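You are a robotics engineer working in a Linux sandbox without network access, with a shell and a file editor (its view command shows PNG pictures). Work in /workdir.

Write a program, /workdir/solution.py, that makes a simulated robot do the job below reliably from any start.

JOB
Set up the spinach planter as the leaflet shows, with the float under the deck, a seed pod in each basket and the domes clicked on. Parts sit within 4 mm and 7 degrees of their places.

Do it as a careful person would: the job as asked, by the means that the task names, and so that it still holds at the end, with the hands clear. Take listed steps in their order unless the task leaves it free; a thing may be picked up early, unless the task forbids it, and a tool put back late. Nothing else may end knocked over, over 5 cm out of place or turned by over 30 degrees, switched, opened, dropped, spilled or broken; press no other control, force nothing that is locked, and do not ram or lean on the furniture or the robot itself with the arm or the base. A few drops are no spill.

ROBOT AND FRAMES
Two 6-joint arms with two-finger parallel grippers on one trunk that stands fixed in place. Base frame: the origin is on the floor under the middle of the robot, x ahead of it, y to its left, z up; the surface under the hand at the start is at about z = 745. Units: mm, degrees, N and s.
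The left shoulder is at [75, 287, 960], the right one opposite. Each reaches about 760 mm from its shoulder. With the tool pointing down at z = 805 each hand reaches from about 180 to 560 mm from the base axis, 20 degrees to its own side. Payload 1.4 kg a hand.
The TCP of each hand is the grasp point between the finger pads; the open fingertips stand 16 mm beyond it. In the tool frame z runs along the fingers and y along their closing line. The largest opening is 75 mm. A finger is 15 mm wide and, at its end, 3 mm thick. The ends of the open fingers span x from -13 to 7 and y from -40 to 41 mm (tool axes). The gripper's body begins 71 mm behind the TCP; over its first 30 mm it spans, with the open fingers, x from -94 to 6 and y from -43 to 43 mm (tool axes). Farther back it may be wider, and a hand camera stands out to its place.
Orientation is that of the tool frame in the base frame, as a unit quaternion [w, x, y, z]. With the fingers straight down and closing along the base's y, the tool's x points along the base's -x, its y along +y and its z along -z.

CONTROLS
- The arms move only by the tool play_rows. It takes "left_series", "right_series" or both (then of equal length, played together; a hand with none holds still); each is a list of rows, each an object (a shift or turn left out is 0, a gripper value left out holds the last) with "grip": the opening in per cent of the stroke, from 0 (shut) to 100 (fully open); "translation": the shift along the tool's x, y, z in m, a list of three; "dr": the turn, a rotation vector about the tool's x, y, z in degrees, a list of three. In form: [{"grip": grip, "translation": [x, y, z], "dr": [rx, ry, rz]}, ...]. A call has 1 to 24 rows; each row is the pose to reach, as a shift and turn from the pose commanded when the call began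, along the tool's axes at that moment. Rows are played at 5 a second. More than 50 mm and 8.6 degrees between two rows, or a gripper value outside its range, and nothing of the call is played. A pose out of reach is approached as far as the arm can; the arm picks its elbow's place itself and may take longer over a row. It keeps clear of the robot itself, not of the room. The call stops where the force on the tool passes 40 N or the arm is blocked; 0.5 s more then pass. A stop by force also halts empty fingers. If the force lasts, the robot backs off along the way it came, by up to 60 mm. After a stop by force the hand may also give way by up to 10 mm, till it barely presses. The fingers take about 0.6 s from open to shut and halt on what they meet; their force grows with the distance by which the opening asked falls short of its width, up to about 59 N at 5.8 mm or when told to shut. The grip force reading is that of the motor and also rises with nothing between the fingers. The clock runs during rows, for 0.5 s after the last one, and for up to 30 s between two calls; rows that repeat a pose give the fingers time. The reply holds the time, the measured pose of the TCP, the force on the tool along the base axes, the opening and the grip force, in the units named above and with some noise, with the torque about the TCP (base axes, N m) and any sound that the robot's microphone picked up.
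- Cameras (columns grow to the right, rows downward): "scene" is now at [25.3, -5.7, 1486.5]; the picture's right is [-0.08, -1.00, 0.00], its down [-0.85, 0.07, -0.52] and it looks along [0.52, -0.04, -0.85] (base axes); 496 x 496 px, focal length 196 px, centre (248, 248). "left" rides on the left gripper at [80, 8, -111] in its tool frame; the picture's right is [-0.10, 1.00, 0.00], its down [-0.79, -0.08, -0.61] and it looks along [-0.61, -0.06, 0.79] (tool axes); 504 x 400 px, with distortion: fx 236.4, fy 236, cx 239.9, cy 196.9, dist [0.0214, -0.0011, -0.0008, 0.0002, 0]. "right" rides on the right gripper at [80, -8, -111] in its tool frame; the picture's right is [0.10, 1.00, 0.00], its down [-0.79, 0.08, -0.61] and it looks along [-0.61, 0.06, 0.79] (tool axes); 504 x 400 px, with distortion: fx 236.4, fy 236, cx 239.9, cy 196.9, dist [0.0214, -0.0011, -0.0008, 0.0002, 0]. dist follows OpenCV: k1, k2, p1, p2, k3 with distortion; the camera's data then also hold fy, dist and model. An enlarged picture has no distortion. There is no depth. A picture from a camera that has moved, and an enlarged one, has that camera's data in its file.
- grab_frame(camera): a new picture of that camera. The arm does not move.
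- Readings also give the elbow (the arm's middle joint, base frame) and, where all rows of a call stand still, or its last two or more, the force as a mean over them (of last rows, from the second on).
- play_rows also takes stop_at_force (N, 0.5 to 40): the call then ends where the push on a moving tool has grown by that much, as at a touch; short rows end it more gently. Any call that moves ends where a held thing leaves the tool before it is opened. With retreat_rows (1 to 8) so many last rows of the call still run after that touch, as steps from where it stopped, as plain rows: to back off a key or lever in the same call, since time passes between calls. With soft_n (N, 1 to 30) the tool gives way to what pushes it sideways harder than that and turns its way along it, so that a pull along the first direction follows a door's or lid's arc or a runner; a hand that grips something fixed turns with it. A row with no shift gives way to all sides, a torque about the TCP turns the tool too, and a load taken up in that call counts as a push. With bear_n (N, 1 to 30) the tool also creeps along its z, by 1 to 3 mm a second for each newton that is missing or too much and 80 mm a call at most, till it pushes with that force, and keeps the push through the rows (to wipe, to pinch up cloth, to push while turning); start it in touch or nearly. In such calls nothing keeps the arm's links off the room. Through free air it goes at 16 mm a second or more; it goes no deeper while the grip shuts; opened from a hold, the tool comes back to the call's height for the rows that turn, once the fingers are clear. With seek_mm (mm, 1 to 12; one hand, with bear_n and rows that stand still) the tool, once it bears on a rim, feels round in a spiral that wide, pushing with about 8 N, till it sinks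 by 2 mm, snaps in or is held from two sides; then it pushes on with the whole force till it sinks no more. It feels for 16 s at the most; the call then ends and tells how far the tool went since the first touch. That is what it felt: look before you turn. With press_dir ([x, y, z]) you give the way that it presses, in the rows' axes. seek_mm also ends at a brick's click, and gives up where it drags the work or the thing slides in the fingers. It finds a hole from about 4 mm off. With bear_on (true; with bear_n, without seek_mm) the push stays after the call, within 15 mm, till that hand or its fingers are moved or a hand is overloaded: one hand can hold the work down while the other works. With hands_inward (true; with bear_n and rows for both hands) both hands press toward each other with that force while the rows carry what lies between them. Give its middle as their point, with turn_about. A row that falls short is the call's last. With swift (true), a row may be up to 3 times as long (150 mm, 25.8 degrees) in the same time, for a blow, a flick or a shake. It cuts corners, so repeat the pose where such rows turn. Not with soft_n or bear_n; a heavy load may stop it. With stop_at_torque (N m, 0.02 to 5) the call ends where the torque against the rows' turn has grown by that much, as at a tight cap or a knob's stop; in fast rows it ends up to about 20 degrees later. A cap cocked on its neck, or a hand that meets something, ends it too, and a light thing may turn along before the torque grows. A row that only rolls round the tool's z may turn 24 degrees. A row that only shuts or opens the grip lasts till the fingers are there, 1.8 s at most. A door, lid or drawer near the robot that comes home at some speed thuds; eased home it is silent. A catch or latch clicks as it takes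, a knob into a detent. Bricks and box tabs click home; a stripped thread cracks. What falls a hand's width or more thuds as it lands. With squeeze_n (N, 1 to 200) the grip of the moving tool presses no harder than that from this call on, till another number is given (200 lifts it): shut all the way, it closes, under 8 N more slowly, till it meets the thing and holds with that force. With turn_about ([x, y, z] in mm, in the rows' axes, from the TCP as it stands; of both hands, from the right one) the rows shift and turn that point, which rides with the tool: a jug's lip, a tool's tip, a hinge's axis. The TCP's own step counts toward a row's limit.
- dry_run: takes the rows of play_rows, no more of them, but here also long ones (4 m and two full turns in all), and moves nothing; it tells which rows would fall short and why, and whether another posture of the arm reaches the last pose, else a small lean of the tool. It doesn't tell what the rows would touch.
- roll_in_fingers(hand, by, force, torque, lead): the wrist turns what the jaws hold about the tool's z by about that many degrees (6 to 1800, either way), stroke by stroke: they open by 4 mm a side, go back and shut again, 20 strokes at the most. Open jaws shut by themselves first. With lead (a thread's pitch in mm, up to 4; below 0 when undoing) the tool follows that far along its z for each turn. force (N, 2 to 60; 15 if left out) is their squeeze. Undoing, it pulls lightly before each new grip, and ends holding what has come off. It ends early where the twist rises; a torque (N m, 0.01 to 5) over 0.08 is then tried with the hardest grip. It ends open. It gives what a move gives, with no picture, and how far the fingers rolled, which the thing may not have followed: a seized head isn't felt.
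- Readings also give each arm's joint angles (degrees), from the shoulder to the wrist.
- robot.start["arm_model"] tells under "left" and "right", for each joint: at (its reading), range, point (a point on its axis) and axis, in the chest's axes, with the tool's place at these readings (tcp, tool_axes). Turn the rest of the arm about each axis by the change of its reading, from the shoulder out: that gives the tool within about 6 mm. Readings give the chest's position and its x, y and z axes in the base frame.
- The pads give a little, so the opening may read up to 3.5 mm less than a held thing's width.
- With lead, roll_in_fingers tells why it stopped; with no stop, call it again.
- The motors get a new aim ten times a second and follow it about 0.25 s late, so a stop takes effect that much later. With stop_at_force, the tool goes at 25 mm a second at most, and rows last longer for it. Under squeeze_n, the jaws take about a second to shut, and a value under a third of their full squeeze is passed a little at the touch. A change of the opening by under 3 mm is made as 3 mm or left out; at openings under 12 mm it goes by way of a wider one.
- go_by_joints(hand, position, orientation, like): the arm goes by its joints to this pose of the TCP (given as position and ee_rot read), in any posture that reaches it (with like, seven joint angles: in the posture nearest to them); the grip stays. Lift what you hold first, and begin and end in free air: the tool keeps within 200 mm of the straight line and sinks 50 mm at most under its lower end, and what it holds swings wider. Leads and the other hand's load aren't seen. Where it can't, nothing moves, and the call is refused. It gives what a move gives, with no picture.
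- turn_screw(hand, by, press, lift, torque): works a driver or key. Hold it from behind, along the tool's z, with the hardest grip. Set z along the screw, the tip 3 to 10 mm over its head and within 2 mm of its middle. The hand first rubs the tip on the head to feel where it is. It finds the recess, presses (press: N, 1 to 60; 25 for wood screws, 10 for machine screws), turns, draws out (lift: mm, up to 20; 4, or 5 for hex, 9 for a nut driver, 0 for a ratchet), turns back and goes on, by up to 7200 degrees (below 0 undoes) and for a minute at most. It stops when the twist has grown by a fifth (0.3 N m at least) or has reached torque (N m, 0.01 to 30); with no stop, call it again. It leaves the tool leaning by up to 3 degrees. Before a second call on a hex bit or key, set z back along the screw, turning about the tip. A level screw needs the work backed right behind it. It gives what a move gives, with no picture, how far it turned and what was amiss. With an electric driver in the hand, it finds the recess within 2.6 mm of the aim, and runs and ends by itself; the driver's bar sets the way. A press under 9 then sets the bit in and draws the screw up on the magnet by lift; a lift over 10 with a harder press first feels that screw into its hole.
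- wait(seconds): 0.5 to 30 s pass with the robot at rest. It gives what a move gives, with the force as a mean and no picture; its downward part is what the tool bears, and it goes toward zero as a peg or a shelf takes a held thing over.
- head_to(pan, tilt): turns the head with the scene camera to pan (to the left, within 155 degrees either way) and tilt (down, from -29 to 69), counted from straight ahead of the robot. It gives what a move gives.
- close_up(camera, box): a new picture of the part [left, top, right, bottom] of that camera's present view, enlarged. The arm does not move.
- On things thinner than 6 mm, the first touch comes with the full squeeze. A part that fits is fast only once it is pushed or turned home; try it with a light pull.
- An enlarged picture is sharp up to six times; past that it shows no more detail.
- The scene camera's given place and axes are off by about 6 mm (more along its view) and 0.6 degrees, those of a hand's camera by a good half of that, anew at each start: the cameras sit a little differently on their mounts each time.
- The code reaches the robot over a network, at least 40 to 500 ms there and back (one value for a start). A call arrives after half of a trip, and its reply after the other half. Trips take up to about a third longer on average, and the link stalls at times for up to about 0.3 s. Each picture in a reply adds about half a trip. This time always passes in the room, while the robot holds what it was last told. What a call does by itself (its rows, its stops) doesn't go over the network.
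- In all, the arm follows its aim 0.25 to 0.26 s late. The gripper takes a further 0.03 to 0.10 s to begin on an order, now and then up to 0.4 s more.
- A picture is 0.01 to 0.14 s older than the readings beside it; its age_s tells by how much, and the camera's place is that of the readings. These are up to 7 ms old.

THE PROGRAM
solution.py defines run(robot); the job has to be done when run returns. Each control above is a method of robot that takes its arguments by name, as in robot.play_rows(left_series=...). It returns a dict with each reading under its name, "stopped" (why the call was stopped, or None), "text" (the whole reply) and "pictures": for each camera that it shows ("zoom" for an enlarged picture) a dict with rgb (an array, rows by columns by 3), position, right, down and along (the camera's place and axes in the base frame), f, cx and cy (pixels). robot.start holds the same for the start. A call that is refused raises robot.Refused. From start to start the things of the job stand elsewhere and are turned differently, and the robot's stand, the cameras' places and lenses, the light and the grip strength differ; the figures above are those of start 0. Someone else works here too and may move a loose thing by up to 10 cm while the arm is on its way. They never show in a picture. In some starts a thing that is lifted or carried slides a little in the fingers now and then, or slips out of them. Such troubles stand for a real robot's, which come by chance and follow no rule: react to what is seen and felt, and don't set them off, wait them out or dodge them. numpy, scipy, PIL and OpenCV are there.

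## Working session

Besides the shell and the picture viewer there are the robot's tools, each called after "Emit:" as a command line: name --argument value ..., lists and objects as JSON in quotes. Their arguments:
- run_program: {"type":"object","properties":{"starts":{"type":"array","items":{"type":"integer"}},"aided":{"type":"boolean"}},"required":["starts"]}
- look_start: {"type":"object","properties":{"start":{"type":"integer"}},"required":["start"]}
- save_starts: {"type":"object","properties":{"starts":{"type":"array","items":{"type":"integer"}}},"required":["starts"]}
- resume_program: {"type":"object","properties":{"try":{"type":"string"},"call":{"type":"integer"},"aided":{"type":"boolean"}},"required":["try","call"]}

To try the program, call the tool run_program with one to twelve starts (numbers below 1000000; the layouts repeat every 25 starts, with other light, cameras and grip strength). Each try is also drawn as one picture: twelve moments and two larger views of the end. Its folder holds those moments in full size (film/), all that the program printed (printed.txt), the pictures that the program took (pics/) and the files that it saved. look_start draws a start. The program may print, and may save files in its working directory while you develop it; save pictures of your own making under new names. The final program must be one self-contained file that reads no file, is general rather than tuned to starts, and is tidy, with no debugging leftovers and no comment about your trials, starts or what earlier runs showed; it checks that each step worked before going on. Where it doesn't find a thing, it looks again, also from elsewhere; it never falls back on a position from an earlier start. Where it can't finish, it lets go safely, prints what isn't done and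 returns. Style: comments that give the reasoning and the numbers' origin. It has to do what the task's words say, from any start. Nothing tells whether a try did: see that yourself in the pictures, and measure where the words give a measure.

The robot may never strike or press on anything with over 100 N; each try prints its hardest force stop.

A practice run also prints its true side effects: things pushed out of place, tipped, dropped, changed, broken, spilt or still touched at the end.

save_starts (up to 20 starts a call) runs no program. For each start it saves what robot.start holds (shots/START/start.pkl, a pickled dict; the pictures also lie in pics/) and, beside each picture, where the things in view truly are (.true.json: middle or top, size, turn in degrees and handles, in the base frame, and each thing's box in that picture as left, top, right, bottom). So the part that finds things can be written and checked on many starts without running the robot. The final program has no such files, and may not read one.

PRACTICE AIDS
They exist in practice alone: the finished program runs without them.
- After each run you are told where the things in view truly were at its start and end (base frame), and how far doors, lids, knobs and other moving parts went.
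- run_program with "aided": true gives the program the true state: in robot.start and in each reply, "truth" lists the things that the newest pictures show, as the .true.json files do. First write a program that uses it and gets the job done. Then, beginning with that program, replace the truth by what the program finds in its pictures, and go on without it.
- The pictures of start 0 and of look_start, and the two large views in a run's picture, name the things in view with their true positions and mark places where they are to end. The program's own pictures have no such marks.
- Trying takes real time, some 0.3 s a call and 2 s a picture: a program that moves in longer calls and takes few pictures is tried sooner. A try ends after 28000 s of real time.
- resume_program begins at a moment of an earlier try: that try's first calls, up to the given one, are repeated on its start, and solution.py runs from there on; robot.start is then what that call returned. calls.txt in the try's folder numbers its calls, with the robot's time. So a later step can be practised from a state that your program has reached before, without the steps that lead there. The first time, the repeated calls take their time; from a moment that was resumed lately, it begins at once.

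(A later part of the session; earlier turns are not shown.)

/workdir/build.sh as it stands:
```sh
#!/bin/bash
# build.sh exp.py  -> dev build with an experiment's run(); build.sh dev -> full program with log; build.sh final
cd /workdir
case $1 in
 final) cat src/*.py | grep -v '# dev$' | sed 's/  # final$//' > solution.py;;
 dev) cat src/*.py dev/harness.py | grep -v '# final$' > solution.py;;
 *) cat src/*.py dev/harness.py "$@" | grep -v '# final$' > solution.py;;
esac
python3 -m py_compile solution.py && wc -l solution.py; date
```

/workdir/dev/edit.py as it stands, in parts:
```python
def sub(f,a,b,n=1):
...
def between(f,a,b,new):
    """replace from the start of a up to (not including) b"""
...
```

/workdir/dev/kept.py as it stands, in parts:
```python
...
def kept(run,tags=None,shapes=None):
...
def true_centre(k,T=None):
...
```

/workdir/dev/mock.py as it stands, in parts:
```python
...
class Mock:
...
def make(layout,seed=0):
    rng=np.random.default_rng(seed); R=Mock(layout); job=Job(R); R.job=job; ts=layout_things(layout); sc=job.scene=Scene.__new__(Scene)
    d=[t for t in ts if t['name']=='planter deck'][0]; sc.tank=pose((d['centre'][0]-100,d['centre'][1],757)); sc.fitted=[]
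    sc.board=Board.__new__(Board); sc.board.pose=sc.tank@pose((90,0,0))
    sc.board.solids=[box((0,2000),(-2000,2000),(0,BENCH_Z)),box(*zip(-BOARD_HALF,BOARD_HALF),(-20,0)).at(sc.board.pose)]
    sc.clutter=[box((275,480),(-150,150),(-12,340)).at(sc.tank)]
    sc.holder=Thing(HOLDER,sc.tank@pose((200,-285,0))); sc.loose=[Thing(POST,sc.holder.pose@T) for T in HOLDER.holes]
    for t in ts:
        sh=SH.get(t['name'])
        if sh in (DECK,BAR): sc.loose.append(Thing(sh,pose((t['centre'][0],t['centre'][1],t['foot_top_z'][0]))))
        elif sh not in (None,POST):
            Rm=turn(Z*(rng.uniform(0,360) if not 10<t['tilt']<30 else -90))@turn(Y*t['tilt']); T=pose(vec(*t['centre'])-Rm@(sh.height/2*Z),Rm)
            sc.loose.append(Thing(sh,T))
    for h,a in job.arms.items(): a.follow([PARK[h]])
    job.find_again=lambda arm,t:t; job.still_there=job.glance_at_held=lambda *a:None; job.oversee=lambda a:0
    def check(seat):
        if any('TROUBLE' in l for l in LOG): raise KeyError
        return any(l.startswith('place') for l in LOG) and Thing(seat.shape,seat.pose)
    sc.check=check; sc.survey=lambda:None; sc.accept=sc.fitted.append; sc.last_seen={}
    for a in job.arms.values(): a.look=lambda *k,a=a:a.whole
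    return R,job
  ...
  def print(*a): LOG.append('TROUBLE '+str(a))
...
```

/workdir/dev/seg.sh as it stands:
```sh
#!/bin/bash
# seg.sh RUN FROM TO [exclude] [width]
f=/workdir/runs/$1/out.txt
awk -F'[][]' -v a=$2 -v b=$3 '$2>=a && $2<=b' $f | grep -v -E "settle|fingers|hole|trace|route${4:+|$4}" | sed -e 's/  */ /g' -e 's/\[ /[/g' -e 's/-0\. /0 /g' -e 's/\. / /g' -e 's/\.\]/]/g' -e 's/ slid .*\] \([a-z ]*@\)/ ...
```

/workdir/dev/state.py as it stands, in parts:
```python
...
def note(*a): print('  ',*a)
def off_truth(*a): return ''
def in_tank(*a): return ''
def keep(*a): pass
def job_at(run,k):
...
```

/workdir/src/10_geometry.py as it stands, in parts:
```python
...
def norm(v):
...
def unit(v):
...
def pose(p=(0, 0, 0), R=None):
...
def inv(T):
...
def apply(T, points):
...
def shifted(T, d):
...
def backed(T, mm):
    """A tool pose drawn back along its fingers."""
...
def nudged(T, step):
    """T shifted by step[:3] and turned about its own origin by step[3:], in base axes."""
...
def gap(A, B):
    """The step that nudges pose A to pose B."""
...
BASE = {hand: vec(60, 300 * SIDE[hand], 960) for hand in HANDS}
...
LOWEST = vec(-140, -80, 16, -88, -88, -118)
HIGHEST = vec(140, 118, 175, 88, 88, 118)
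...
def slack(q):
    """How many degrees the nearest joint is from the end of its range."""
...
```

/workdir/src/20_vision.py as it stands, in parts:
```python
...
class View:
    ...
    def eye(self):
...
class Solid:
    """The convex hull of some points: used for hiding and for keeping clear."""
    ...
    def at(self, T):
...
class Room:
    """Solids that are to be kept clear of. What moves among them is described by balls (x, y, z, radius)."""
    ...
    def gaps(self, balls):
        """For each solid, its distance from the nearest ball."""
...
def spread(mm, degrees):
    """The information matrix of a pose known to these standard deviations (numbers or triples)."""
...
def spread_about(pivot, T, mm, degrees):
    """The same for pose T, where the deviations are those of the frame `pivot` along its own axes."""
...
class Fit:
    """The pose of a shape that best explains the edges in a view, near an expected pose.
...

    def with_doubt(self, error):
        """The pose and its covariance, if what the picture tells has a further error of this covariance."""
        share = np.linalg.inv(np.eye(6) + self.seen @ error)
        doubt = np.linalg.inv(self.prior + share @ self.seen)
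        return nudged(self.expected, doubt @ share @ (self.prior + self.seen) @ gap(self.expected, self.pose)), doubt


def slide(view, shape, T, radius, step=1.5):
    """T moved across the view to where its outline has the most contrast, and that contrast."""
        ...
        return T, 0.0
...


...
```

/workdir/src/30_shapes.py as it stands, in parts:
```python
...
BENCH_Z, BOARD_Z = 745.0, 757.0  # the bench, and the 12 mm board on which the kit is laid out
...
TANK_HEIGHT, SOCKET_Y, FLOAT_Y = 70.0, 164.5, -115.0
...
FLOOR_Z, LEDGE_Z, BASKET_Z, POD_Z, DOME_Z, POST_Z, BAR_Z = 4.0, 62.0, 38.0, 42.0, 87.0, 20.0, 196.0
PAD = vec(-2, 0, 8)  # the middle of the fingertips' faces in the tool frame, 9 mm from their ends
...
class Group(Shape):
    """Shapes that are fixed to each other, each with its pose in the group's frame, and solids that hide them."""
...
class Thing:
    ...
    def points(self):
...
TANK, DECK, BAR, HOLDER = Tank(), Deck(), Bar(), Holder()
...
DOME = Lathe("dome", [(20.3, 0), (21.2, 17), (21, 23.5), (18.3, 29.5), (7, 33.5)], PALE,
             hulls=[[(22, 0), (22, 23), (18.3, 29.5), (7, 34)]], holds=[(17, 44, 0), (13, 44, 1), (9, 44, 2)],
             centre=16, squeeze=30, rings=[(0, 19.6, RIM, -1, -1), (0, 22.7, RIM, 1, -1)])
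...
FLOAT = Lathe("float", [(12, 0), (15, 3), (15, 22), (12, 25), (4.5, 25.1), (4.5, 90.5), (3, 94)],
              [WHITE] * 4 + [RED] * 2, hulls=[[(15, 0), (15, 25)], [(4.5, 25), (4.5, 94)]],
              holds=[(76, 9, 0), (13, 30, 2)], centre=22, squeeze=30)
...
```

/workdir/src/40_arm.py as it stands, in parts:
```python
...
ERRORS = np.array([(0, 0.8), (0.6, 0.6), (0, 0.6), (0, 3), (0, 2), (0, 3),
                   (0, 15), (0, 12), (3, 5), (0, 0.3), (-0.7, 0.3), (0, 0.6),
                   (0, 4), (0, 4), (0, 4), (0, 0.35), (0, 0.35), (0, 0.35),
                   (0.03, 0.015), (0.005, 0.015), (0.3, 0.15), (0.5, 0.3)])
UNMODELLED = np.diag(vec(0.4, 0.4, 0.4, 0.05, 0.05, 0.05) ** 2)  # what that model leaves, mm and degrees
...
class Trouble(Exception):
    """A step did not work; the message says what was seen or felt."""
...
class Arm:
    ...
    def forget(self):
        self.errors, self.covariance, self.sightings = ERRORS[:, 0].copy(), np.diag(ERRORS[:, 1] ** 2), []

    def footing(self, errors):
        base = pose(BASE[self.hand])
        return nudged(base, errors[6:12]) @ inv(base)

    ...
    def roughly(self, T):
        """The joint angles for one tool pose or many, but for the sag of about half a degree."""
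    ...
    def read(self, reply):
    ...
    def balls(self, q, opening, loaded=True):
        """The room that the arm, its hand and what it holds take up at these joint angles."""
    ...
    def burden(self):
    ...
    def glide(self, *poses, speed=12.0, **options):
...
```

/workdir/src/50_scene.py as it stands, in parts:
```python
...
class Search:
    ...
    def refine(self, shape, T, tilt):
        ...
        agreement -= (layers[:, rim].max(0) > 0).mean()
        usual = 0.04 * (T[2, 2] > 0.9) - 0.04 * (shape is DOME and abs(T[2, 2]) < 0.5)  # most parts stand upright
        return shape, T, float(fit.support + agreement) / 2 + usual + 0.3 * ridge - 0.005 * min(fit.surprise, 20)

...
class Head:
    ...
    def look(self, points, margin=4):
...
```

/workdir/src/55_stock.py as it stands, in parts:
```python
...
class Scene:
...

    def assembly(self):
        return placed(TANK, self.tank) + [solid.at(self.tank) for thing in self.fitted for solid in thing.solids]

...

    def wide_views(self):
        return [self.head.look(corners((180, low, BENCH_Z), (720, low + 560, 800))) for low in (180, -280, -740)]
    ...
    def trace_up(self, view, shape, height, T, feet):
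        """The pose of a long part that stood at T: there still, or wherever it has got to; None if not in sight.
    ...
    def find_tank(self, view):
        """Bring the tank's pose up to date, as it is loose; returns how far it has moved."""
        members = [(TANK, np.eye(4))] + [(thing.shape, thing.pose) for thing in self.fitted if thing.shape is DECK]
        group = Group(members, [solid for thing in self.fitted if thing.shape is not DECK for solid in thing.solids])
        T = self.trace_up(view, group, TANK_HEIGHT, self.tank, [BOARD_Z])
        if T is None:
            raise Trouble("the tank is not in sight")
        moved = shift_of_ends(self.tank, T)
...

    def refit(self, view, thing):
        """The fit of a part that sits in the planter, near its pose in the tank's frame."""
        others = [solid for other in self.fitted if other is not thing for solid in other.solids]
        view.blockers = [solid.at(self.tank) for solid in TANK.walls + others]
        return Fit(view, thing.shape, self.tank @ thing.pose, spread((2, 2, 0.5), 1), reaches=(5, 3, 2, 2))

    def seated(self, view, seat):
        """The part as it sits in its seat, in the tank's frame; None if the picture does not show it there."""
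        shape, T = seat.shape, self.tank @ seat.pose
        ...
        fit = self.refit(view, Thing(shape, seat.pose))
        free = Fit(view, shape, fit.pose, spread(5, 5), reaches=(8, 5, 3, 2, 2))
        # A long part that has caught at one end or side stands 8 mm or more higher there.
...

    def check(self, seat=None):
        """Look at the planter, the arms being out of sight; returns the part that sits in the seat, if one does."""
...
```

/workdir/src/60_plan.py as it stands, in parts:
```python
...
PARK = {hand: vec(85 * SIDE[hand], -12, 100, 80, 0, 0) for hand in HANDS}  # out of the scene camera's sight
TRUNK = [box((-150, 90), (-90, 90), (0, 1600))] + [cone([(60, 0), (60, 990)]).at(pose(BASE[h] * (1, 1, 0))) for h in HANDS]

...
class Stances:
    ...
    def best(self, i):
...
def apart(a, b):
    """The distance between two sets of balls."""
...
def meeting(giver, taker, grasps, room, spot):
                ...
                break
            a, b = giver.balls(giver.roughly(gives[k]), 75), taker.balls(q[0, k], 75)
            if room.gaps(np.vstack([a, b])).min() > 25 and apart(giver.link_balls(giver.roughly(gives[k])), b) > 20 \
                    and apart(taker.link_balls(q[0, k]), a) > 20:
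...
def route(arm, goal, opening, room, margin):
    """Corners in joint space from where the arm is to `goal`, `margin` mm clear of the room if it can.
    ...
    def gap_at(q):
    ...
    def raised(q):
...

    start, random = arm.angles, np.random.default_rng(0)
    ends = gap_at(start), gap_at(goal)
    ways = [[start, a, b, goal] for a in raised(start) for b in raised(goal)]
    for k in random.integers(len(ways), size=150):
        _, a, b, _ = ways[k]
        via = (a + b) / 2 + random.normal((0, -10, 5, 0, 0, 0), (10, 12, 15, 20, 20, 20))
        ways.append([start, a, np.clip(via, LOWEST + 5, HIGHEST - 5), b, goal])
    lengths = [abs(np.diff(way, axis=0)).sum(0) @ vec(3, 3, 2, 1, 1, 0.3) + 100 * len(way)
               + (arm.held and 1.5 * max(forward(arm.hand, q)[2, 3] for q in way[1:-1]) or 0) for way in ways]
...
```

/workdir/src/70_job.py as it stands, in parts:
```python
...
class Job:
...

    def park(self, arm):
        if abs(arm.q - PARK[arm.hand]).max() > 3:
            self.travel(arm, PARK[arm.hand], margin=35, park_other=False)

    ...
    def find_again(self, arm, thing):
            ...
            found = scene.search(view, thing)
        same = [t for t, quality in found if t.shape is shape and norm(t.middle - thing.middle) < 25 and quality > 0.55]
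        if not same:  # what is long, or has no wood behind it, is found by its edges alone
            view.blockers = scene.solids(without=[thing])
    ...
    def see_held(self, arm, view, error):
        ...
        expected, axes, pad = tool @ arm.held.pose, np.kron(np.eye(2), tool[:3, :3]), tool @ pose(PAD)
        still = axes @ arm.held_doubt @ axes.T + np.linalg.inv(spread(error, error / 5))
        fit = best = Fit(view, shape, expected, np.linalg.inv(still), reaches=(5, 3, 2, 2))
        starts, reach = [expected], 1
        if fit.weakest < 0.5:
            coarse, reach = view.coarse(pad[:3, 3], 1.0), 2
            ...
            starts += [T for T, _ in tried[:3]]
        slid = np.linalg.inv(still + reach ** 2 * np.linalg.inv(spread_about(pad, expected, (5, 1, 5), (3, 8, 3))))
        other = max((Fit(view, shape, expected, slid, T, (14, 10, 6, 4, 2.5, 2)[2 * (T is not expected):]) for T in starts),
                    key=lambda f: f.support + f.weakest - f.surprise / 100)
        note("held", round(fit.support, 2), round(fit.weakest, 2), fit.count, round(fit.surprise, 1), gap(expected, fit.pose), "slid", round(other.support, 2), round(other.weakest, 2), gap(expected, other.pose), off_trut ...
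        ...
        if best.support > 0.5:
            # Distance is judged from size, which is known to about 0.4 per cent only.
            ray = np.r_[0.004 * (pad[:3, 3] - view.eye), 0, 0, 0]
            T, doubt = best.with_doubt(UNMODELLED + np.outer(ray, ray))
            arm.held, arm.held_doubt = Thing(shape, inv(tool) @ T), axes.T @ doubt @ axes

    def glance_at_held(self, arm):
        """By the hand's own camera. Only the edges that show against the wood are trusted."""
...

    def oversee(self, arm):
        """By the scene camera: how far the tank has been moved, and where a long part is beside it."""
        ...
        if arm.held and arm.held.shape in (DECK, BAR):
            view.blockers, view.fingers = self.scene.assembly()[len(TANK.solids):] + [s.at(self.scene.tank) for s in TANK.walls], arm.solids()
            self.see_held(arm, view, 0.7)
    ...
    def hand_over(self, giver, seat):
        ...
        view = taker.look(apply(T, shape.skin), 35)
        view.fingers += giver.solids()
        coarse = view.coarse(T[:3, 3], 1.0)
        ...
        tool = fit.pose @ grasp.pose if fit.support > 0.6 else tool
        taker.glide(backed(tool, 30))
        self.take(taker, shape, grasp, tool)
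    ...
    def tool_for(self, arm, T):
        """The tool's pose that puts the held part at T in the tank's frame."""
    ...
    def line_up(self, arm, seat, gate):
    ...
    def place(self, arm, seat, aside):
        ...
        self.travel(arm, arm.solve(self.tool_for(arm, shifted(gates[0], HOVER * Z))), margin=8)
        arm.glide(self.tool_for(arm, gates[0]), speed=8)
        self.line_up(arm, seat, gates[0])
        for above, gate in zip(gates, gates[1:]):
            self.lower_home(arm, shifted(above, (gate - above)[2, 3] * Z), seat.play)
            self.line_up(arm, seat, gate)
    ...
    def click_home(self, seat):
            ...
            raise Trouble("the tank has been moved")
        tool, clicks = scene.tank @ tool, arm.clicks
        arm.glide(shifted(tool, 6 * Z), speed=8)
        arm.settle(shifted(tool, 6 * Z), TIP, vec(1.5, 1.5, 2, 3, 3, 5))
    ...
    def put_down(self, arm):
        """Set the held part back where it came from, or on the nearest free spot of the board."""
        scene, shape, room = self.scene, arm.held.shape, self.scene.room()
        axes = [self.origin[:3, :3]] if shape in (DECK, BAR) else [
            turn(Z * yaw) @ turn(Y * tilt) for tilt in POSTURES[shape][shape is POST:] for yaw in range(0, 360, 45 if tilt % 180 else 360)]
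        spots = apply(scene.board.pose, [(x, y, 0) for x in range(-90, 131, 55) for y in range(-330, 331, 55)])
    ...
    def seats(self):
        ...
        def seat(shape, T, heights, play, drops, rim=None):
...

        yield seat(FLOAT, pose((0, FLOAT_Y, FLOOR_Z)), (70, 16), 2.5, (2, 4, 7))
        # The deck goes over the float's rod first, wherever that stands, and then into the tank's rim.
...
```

```bash
cd /workdir; python3 - <<'E'
exec(open('dev/edit.py').read())
sub('5','''        usual = 0.04 * (T[2, 2] > 0.9) - 0.04 * (shape is DOME and abs(T[2, 2]) < 0.5)  # most parts stand upright
''','''        # Most parts stand upright. A float that stands looks much like one that lies and points away.
        usual = (0.1 if shape is FLOAT else 0.04) * (T[2, 2] > 0.9) - 0.04 * (shape is DOME and abs(T[2, 2]) < 0.5)
''')
between('2','    def with_doubt','def slide','''    def with_doubt(self, before, error):
        """The pose and its covariance, if the expected pose has the covariance `before` and what the
        picture tells has a further error of this covariance."""
        share = np.linalg.inv(np.eye(6) + self.seen @ error)
        doubt = np.linalg.inv(np.linalg.inv(before) + share @ self.seen)
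        return nudged(self.expected, doubt @ share @ (self.prior + self.seen) @ gap(self.expected, self.pose)), doubt


def depth_doubt(view, point, share=0.008):
    """The covariance of a pose's distance from the eye: that is judged from size, to about 0.8 per cent."""
    ray = np.r_[share * (point - view.eye), 0, 0, 0]
    return np.outer(ray, ray)


''')
between('7','        still = axes @ arm.held_doubt','        starts, reach = [expected], 1','''        still = axes @ arm.held_doubt @ axes.T + np.linalg.inv(spread(error, error / 5))
        depth = depth_doubt(view, expected[:3, 3])
        fit = best = Fit(view, shape, expected, np.linalg.inv(still + depth), reaches=(5, 3, 2, 2))
''')
sub('7','''        slid = np.linalg.inv(still + reach ** 2 * np.linalg.inv(spread_about(pad, expected, (5, 1, 5), (3, 8, 3))))
        other = max((Fit(view, shape, expected, slid, T, (14, 10, 6, 4, 2.5, 2)[2 * (T is not expected):]) for T in starts),
                    key=lambda f: f.support + f.weakest - f.surprise / 100)''','''        slid = still + reach ** 2 * np.linalg.inv(spread_about(pad, expected, (5, 1, 5), (3, 8, 3)))
        other = max((Fit(view, shape, expected, np.linalg.inv(slid + depth), T, (14, 10, 6, 4, 2.5, 2)[2 * (T is not expected):])
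                     for T in starts), key=lambda f: f.support + f.weakest - f.surprise / 100)''')
sub('7','''            # Distance is judged from size, which is known to about 0.4 per cent only.
            ray = np.r_[0.004 * (pad[:3, 3] - view.eye), 0, 0, 0]
            T, doubt = best.with_doubt(UNMODELLED + np.outer(ray, ray))
''','''            T, doubt = best.with_doubt(still if best is fit else slid, UNMODELLED + depth)
''')
# find_again: nearest of the kind
sub('7','''        same = [t for t, quality in found if t.shape is shape and norm(t.middle - thing.middle) < 25 and quality > 0.55]
''','''        same = [t for t, quality in found if t.shape is shape and quality > 0.55 + norm(t.middle - thing.middle) / 400]
        same.sort(key=lambda t: norm(t.middle - thing.middle))
''')
# room with a hollow tank
between('s','    def assembly(self)','    def wide_views','''    def assembly(self, tank=TANK.solids):
        return [solid.at(self.tank) for solid in sum((thing.solids for thing in self.fitted), tank)]

    def solids(self, without=(), tank=TANK.solids):
        return sum((thing.solids for thing in self.loose + [self.holder] if thing not in without), self.assembly(tank))

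    def room(self, without=(), more=()):
        return Room(self.board.solids + TRUNK + self.clutter + self.solids(without, TANK.walls) + list(more))

    def planter(self):
        """The tank and its deck as one shape, which the other parts in it hide here and there."""
        members = [(TANK, np.eye(4))] + [(thing.shape, thing.pose) for thing in self.fitted if thing.shape is DECK]
        return Group(members, [solid for thing in self.fitted if thing.shape is not DECK for solid in thing.solids])

''')
between('s','        members = [(TANK, np.eye(4))] + [(thing.shape, thing.pose) for thing in self.fitted if thing.shape is DECK]\n        group','        if T is None:\n            raise Trouble("the tank','''        T = self.trace_up(view, self.planter(), TANK_HEIGHT, self.tank, [BOARD_Z])
''')
sub('7','self.scene.assembly()[len(TANK.solids):] + [s.at(self.scene.tank) for s in TANK.walls], arm.solids()','self.scene.assembly(TANK.walls), arm.solids()')
E
cat > /tmp/t.py <<'E'
exec(open('/workdir/dev/kept.py').read())
for run in ('021_start1','021_start9','021_start11'):
  for k in kept(run,['passed']):
    v=k['v']; v.blockers=[Solid(*b) for b in k['fingers'][3:]]; sh=k['shape']
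    c,_=true_centre(k); T0=shifted(k['T'],-c)
    for d in ((0,0,0),(3,0,0),(0,3,0),(0,-3,2)):
        T=shifted(T0,d); f=Fit(v,sh,T,np.linalg.inv(np.linalg.inv(spread(3,2))),reaches=(8,6,4,2.5,2)); P,_=f.with_doubt(np.linalg.inv(spread(3,2)),UNMODELLED+depth_doubt(v,T[:3,3],0.03))
        print(run,k['n'],'old',c,d,f.count,round(f.support,2),round(f.weakest,2),true_centre(k,f.pose)[0],true_centre(k,P)[0])
print()
for run in ['021_start3','021_start9','015_start0','015_start2','015_start4','015_start5','015_start7']:
  K=kept(run,['seated'],['deck','light bar'])
  for k in K:
    sh=k['shape']; T=k['tank']@pose((0,0,LEDGE_Z if sh is DECK else BAR_Z)); k['v'].blockers=[s.at(k['tank']) for s in TANK.walls]
    f=Fit(k['v'],sh,T,np.linalg.inv(np.linalg.inv(spread((2,2,0.2),(0.05,0.05,1)))+depth_doubt(k['v'],T[:3,3])),reaches=(5,3,2,2))
    ray=unit(T[:3,3]-k['v'].eye); P=shifted(f.pose,ray*(T[2,3]-f.pose[2,3])/ray[2])
    if f.support>0.4: print(run,k['n'],sh.name,round(f.support,2),round(f.weakest,2),gap(T,f.pose),abs(apply(inv(k['tank'])@P,sh.ends)-sh.ends).max(0)[:2],true_centre(k,T))
    if run=='021_start3' and k['n']>135: break
E
python3 /tmp/t.py
```

```text
021_start1 96 old [ 2.54 -3.67  9.59] (0, 0, 0) 60 0.8 0.28 [ 0.94 -0.12  0.92] [0.56 0.08 1.08]
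021_start1 96 old [ 2.54 -3.67  9.59] (3, 0, 0) 58 0.81 0.26 [ 1.81 -0.65  0.66] [ 2.35 -0.93  0.38]
021_start1 96 old [ 2.54 -3.67  9.59] (0, 3, 0) 59 0.79 0.28 [0.34 0.22 1.09] [-0.45  0.69  1.48]
021_start1 96 old [ 2.54 -3.67  9.59] (0, -3, 2) 59 0.81 0.28 [ 1.18 -0.27  0.86] [ 1.13 -0.31  0.89]
021_start1 108 old [ 2.12 -4.82  9.25] (0, 0, 0) 58 0.76 0.2 [ 0.22 -0.95  1.17] [ 0.05 -0.84  1.24]
021_start1 108 old [ 2.12 -4.82  9.25] (3, 0, 0) 55 0.75 0.19 [ 1.31 -1.61  0.84] [ 1.85 -1.87  0.54]
021_start1 108 old [ 2.12 -4.82  9.25] (0, 3, 0) 57 0.74 0.19 [-0.63 -0.43  1.4 ] [-1.01 -0.16  1.6 ]
021_start1 108 old [ 2.12 -4.82  9.25] (0, -3, 2) 56 0.75 0.2 [ 0.69 -1.23  1.04] [ 0.65 -1.25  1.07]
021_start9 70 old [0.02 0.37 0.38] (0, 0, 0) 40 0.75 0.43 [ 1.17 -0.2  -0.71] [ 1.46  0.46 -0.4 ]
021_start9 70 old [0.02 0.37 0.38] (3, 0, 0) 38 0.72 0.37 [ 2.41 -0.64 -1.76] [ 2.82  0.29 -1.32]
021_start9 70 old [0.02 0.37 0.38] (0, 3, 0) 40 0.77 0.43 [ 0.62  0.15 -0.09] [1.23 1.57 0.59]
021_start9 70 old [0.02 0.37 0.38] (0, -3, 2) 46 0.9 0.58 [ 1.14 -2.04 -1.84] [ 1.64 -0.88 -1.31]
021_start11 77 old [-3.04  1.74  6.01] (0, 0, 0) 72 0.77 0.38 [ 0.38  2.19 -1.27] [ 0.33  1.43 -1.28]
021_start11 77 old [-3.04  1.74  6.01] (3, 0, 0) 73 0.78 0.35 [ 0.32  2.08 -1.22] [ 0.35  1.48 -1.22]
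021_start11 77 old [-3.04  1.74  6.01] (0, 3, 0) 72 0.76 0.35 [ 0.61  4.16 -1.4 ] [ 0.62  4.22 -1.39]
021_start11 77 old [-3.04  1.74  6.01] (0, -3, 2) 73 0.78 0.12 [-0.87 -1.95  0.1 ] [-0.85 -2.38  0.08]

021_start3 133 deck 0.91 0.5 [ 0.09 -0.4   0.65 -0.    0.01  0.16] [0.86 0.42] (array([-0.02,  0.99,  0.  ]), 0)
021_start3 137 deck 0.9 0.5 [ 0.08 -0.39  0.66 -0.    0.01  0.17] [0.89 0.41] (array([-0.03,  0.99,  0.  ]), 0)
021_start9 198 deck 0.92 0.58 [-0.19 -0.04  1.01  0.   -0.   -0.24] [1.01 0.27] (array([-0.13, -0.88,  0.  ]), 0)
015_start0 123 deck 0.9 0.5 [ 0.32 -0.74  0.81 -0.    0.   -0.08] [0.94 0.81] (array([-1.26,  1.09,  0.  ]), 0)
015_start0 801 light bar 0.96 0.9 [-1.24  0.27  2.21 -0.    0.    0.  ] [0.17 0.14] (array([0.67, 0.04, 0.  ]), 0)
015_start2 129 deck 0.9 0.52 [-0.11  0.2   0.9  -0.   -0.    0.15] [0.64 0.1 ] (array([-0.18, -0.82,  0.  ]), 0)
015_start4 138 deck 0.9 0.52 [-0.47 -0.91  0.18 -0.    0.   -0.12] [0.66 1.  ] (array([-0.3 ,  0.14,  0.  ]), 0)
015_start5 135 deck 0.94 0.74 [ 0.06  0.08  0.87  0.    0.   -0.03] [0.65 0.02] (array([-0.02, -0.9 ,  0.  ]), 0)
015_start7 122 deck 0.9 0.49 [ 0.02  0.39  1.32 -0.    0.   -0.02] [0.85 0.53] (array([-0.05,  0.09,  0.  ]), 0)
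```

```bash
cd /workdir; python3 - <<'E'
exec(open('dev/edit.py').read())
between('s','    def refit(self','    def seated(self','''    def refit(self, view, thing):
        """The fit of a part that sits level in the planter, near its pose in the tank's frame."""
        others = [solid for other in self.fitted if other is not thing for solid in other.solids]
        view.blockers = [solid.at(self.tank) for solid in TANK.walls + others]
        tilt = 0.05 if thing.shape in (DECK, BAR) else 1
        return Fit(view, thing.shape, self.tank @ thing.pose, spread((2, 2, 0.3), (tilt, tilt, 1)), reaches=(5, 3, 2, 2))

''')
between('s','        free = Fit(view, shape, fit.pose, spread(5, 5)','    def check(self','''        # What has caught on a rim stands 8 mm or more too high there, and so appears 4 mm farther off.
        aside = np.linalg.norm((apply(fit.pose, shape.ends) - apply(T, shape.ends))[:, :2], axis=1).max()
        keep("seated", view, shape, fit.pose)  # dev
        note("seated", shape.name, round(fit.support, 2), round(fit.weakest, 2), fit.count, round(fit.surprise, 1), gap(T, fit.pose), round(aside, 1), "TRUE", in_tank(shape, fit.pose))  # dev
        there = fit.support > 0.7 and fit.weakest > 0.3 and aside < (2.5 if shape is DECK else 3.8)
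        return Thing(shape, inv(self.tank) @ fit.pose) if there else None

''')
between('7','        view.fingers += giver.solids()','        taker.glide(backed(tool, 30))','''        view.blockers = giver.solids()
        fit = Fit(view, shape, T, spread(3, 2), reaches=(8, 6, 4, 2.5, 2))
        keep("passed", view, shape, fit.pose, taker)  # dev
        note("passed", round(fit.support, 2), round(fit.weakest, 2), fit.count, gap(T, fit.pose), off_truth(shape, fit.pose))  # dev
        if fit.support > 0.5 and fit.count > 20:
            tool = fit.with_doubt(np.linalg.inv(fit.prior), depth_doubt(view, T[:3, 3], 0.03))[0] @ grasp.pose
''')
sub('4','''        base = pose(BASE[self.hand])
        return nudged(base, errors[6:12]) @ inv(base)''','''        base = pose(BASE[self.hand])
        return self.local @ nudged(base, errors[6:12]) @ inv(base)''')
sub('4','''        self.errors, self.covariance, self.sightings = ERRORS[:, 0].copy(), np.diag(ERRORS[:, 1] ** 2), []
''','''        self.errors, self.covariance, self.sightings = ERRORS[:, 0].copy(), np.diag(ERRORS[:, 1] ** 2), []
        self.local = np.eye(4)  # a further correction, which holds near one posture only
''')
sub('7','''    def park(self, arm):
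''','''    def park(self, arm):
        arm.local = np.eye(4)
''')
sub('7','''    def oversee(self, arm):''','''    def take_bearings(self, arm):
        """The calibration leaves up to 3 mm. The hand camera's sight of the planter removes that, for this posture."""
        view, tank = arm.look(), self.scene.tank
        view.blockers, doubt = arm.burden(), 4 * arm.doubt(view.angles, tank)
        fit = Fit(view, self.scene.planter(), tank, np.linalg.inv(doubt), reaches=(8, 6, 4, 2.5, 2))
        keep("bearings", view, TANK, fit.pose, arm)  # dev
        before = arm.tool @ pose(PAD)  # dev
        if fit.support > 0.65 and fit.count > 40:
            arm.local = tank @ inv(fit.with_doubt(doubt, depth_doubt(view, apply(arm.tool, PAD), 0.004))[0]) @ arm.local
        note("bearings", round(fit.support, 2), round(fit.weakest, 2), fit.count, gap(before, arm.tool @ pose(PAD)), arm.held and off_truth(arm.held.shape, arm.tool @ arm.held.pose))  # dev

    def oversee(self, arm):''')
sub('7','''        arm.glide(self.tool_for(arm, gates[0]), speed=8)
        self.line_up(arm, seat, gates[0])''','''        arm.glide(self.tool_for(arm, gates[0]), speed=8)
        if seat.shape not in (DECK, BAR):  # these hide the tank from the hand camera
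            self.take_bearings(arm)
        self.line_up(arm, seat, gates[0])''')
sub('7','''        tool, clicks = scene.tank @ tool, arm.clicks
''','''        self.take_bearings(arm)
        tool, clicks = scene.tank @ tool, arm.clicks
''')
E
cat > /tmp/t.py <<'E'
exec(open('/workdir/dev/state.py').read())
job,st,L=job_at('021_start1',0)
for n in range(112,124): print(n,L[n][0],list(L[n][1])[:2],L[n][2].get('left_gripper_width'),L[n][2].get('right_gripper_width'),L[n][2].get('left_position'),L[n][2].get('right_position'))
for a in job.arms.values(): a.read(L[117][2]); a.base_angle=a.q[0]
g,t=job.arms['right'],job.arms['left']
room=Room(t.solids()); print(room.gaps(g.balls(g.angles,g.opening)), apart(g.balls(g.angles,g.opening),t.balls(t.angles,t.opening)))
for d in (20,40,60,100): q=g.roughly(backed(g.tool,d)); print(d,q,slack(q),room.gaps(g.balls(q,g.opening)).min(),job.scene.room().gaps(g.balls(q,g.opening)).min())
print(Room(t.solids()).gaps(g.balls(PARK['right'],50)).min(), job.scene.room().gaps(g.balls(g.angles,50)).min())
E
python3 /tmp/t.py;  dev/seg.sh 021_start11 62 110 'survey|long' 200
```

```text
112 play_rows ['left_series'] 27.0 28.6 [424.8, 97.6, 981.9] [477.3, 73.6, 933.7]
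113 play_rows ['left_series'] 27.0 28.6 [425.3, 96.8, 982.3] [477.2, 73.6, 933.7]
114 play_rows ['left_series', 'squeeze_n'] 6.9 28.6 [426.6, 97.7, 982.5] [477.1, 73.5, 933.8]
115 play_rows ['right_series'] 6.9 28.6 [426.6, 97.5, 982.6] [478.7, 71.9, 933.5]
116 play_rows ['right_series'] 6.9 42.6 [426.8, 97.5, 982.8] [477.8, 72.6, 934.0]
117 play_rows ['right_series'] 6.9 42.6 [426.9, 97.4, 982.9] [491.6, 24.1, 947.3]
118 play_rows ['left_series'] 6.9 42.6 [429.6, 95.9, 1002.1] [491.8, 23.9, 947.3]
119 play_rows ['left_series'] 6.9 42.6 [431.9, 94.8, 1022.0] [492.0, 23.8, 947.4]
120 play_rows ['left_series'] 6.9 42.6 [433.8, 93.8, 1044.1] [492.5, 23.7, 947.2]
121 play_rows ['left_series'] 6.9 42.6 [434.6, 93.2, 1069.6] [492.6, 23.6, 947.3]
122 play_rows ['left_series'] 6.9 42.6 [437.4, 92.0, 1088.6] [492.8, 23.5, 947.3]
123 play_rows ['left_series'] 6.9 42.6 [439.8, 90.6, 1108.6] [492.9, 23.4, 947.3]
[298.36 199.94 153.39  58.33  58.33  86.05 126.05 126.05] 70.63706481649852
20 [ 16.41  75.94  25.53  76.85 -74.23  53.92] 9.534701036713809 67.73869323730469 -21.54681396484375
40 [ 14.33    nan    nan    nan -74.2   45.94] -99.0 nan nan
60 [ 12.26    nan    nan    nan -73.89  38.14] -99.0 nan nan
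100 [  8.14    nan    nan    nan -72.54  24.06] -99.0 nan nan
332.1767272949219 -2.488861083984375
[63] again [(0.85, 'float@[299 -612 757] t99 ERR [0.1 0.6 1.1] t99')]
[63] plan right 13.0 [302.8 -587.7 761.1] tilt 99 q [-57 38 104 36 -1 45] 50 hold [0 0 13] 100
[65] close 0.97 0.82 106 1.0 [-1.3 0 0.4 -0.5 0.1 -0.2] float@[298 -612 758] t99 ERR [-1.4 0.6 1.9] t99
[66] reach [-0.8 1.6 -2.7 0.2 0.2 0.2]
[70] grip [-0.3 0.9 -0.3 0.2 0.3 -0.1] width 28.8 30
[74] held 0.81 0.22 59 0.6 [0.2 -0.2 0.2 0.3 -0.4 0.6] float@[428 -107 959] t47 ERR [1.5 -0.2 0.7] t46
[74] meet [418.1 -81.1 977.2] [10.9 0.3 150.8 -40.7 -48.1 -54.2] [-31.3 26.7 120.1 -49.5 60.9 32.8] hold [0 0 76] 50
[77] passed 0 0 0 [-5.1 0.9 5 -1.2 0 -1.2] float@[423 -105 963] t48 ERR [-3 1.7 6 ] t46
[79] reach [-1.5 0 -0.9 -0.3 0.6 -0.2]
[81] grip [-2 0.1 -0.9 -0.2 0.5 -0.3] width 7.8 9
[88] held 0.93 0.75 66 1.2 [0.5 3.8 0.2 2.2 -0.4 0 ] float@[393 -251 896] t2 ERR [0.6 0.7 0.3] t1
[89] place q [-53 58 41 40 29 24] (7.000000000000057, 25)
[93] lined [0.2 -0.3] 0.3
[94] lower [1.2 1.9] [1.9, -2.3, 0.9] float@[334 -251 826] t0 ERR [0.6 1.8 -0.1] t2
[98] lined [0.6 -0.8] 0.3
[99] lower [2.4 6.6] [-1.3, 2.1, 2.5] float@[334 -253 822] t1 ERR [0.2 1.6 -0.4] t3
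[99] PRINT the float ended 7 mm above and 2 mm beside its place; trying again
[102] held 0.87 0.57 61 0.7 [0.1 0.5 0.1 0 0 0 ] float@[334 -251 911] t0 ERR [0.3 0.3 1.5] t2
[103] place q [-55 53 47 43 39 34] (6.999999999999972, 25)
[106] lined [0.7 0.3] 0.3
[107] lower [0.9 0.5] [-0.1, -0.2, 0.7] float@[332 -252 824] t0 ERR [0.2 2.5 -0.5] t2
[108] lined [0.9 0.5] 0.3
[109] lower [4.7 6.9] [1.1, -0.2, 3.0] float@[334 -255 822] t1 ERR [0.5 2.2 -0.1] t3
[109] PRINT the float ended 7 mm above and 5 mm beside its place; trying again
```

```bash
cd /workdir; python3 - <<'E'
exec(open('dev/edit.py').read())
sub('6','''    start, random = arm.angles, np.random.default_rng(0)
    ends = gap_at(start), gap_at(goal)
    ways = [[start, a, b, goal] for a in raised(start) for b in raised(goal)]
    for k in random.integers(len(ways), size=150):
        _, a, b, _ = ways[k]
        via = (a + b) / 2 + random.normal((0, -10, 5, 0, 0, 0), (10, 12, 15, 20, 20, 20))
        ways.append([start, a, np.clip(via, LOWEST + 5, HIGHEST - 5), b, goal])
''','''    def near(q):
        return np.clip(q + RANDOM.normal((0, -10, 5, 0, 0, 0), (10, 12, 15, 20, 20, 20)), LOWEST + 5, HIGHEST - 5)

    start = arm.angles
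    ends = gap_at(start), gap_at(goal)
    # Where an end is in a tight spot, the freest postures near it are tried as well.
    firsts, lasts = (raised(q) + sorted((near(q) for _ in range(40 * (free < 5))), key=gap_at)[-4:]
                     for q, free in zip((start, goal), ends))
    ways = [[start, a, b, goal] for a in firsts for b in lasts]
    ways += [[start, a, near((a + b) / 2), b, goal] for _, a, b, _ in RANDOM.choice(ways, 150)]
''')
sub('6','''TRUNK = [''','''RANDOM = np.random.default_rng(0)
TRUNK = [''')
sub('6','''            a, b = giver.balls(giver.roughly(gives[k]), 75), taker.balls(q[0, k], 75)
''','''            a = np.vstack([giver.balls(giver.roughly(backed(gives[k], back)), 75) for back in (0, 50)])
            b = taker.balls(q[0, k], 75)
''')
sub('7','(70, 16), 2.5, (2, 4, 7))','(70, 16), 2.5, (2, 4, 7), 13)')
E
cat > /tmp/t.py <<'E'
exec(open('/workdir/dev/state.py').read())
import time
job,st,L=job_at('021_start1',0)
for a in job.arms.values(): a.read(L[117][2]); a.base_angle=a.q[0]
g,t=job.arms['right'],job.arms['left']
print([ (s.points.min(0),s.points.max(0)) for s in job.scene.clutter], g.q)
for i in range(5):
    t0=time.time()
    try: print(len(route(g,PARK['right'],42,job.scene.room(more=t.solids()),35)),time.time()-t0)
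    except Trouble as e: print(e,time.time()-t0)
E
python3 /tmp/t.py
```

```text
[(array([661.41, 156.21, 745.  ]), array([1066.38,  323.59, 1095.  ])), (array([ 609.28, 1038.39,  745.  ]), array([ 964., 1160., 1095.])), (array([ 633.79, -256.95,  745.  ]), array([ 979.3 ,  177.44, 1095.  ])), (array([  255.77, -1300.73,   745.  ]), array([1057.89, -732.92, 1095.  ])), (array([ 628.51, -568.13,  745.  ]), array([ 835.53, -388.22,  785.  ]))] [ 18.48  69.42  39.17  61.52 -74.21  61.79]
4 1.2544963359832764
4 0.15954184532165527
4 0.1488804817199707
5 1.3380606174468994
5 0.4889564514160156
```

```bash
cd /workdir; python3 - <<'E'
exec(open('dev/edit.py').read())
sub('7','''        scene, shape, room = self.scene, arm.held.shape, self.scene.room()
        axes =''','''        scene, shape, room = self.scene, arm.held.shape, self.scene.room()
        arm.local = np.eye(4)
        axes =''')
s=open('dev/mock.py').read()
s=s.replace("job.still_there=job.glance_at_held=","job.still_there=job.glance_at_held=job.take_bearings=").replace("DECK:56","DECK:20.3")
open('dev/mock.py','w').write(s)
E
timeout 500 python3 dev/mock.py 2 11 2>&1 | tail -30 | cut -c1-250
cat > /tmp/t.py <<'E'
exec(open('/workdir/dev/state.py').read())
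job,st,L=job_at('021_start9',10); a=job.arms['right']
K=kept('021_start9',['held'],['dome'])[0]; a.read(L[436][2]); a.base_angle=a.q[0]; a.held=Thing(DOME,K['held']); a.held_doubt=K['doubt']
v=K['v']; v.angles=a.angles; a.look=lambda *k:v
job.take_bearings(a); job.glance_at_held(a)
E
python3 /tmp/t.py; ./build.sh dev
```

```text
layout 2 [ 316. -130.  757.]
   | dome | meet [ 433.4 -117.9  939.7] [  2.1  17.1 137.1 -37.9 -55.3  57.5] [-30.7  60.8  54.2  47.8  65.2 -97.9] hold [-0.  0. 17.] 40
267 2020 42
layout 11 [ 316. -130.  757.]
   | float | TROUBLE ('the fingers closed to 8 mm on the float; trying again',)
249 1892 33
   bearings 0.9 0.7 45 [ 0.36 -1.96 -1.96 -0.12  0.16 -0.04] 
   held 1.0 1.0 12 3.7 [ 0.95 -0.08  1.38  0.02 -0.05 -0.01] slid 0.92 0.78 [ 1.02  0.6   2.37  0.22 -0.2  -0.01] 
2431 solution.py
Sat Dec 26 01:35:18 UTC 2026
```

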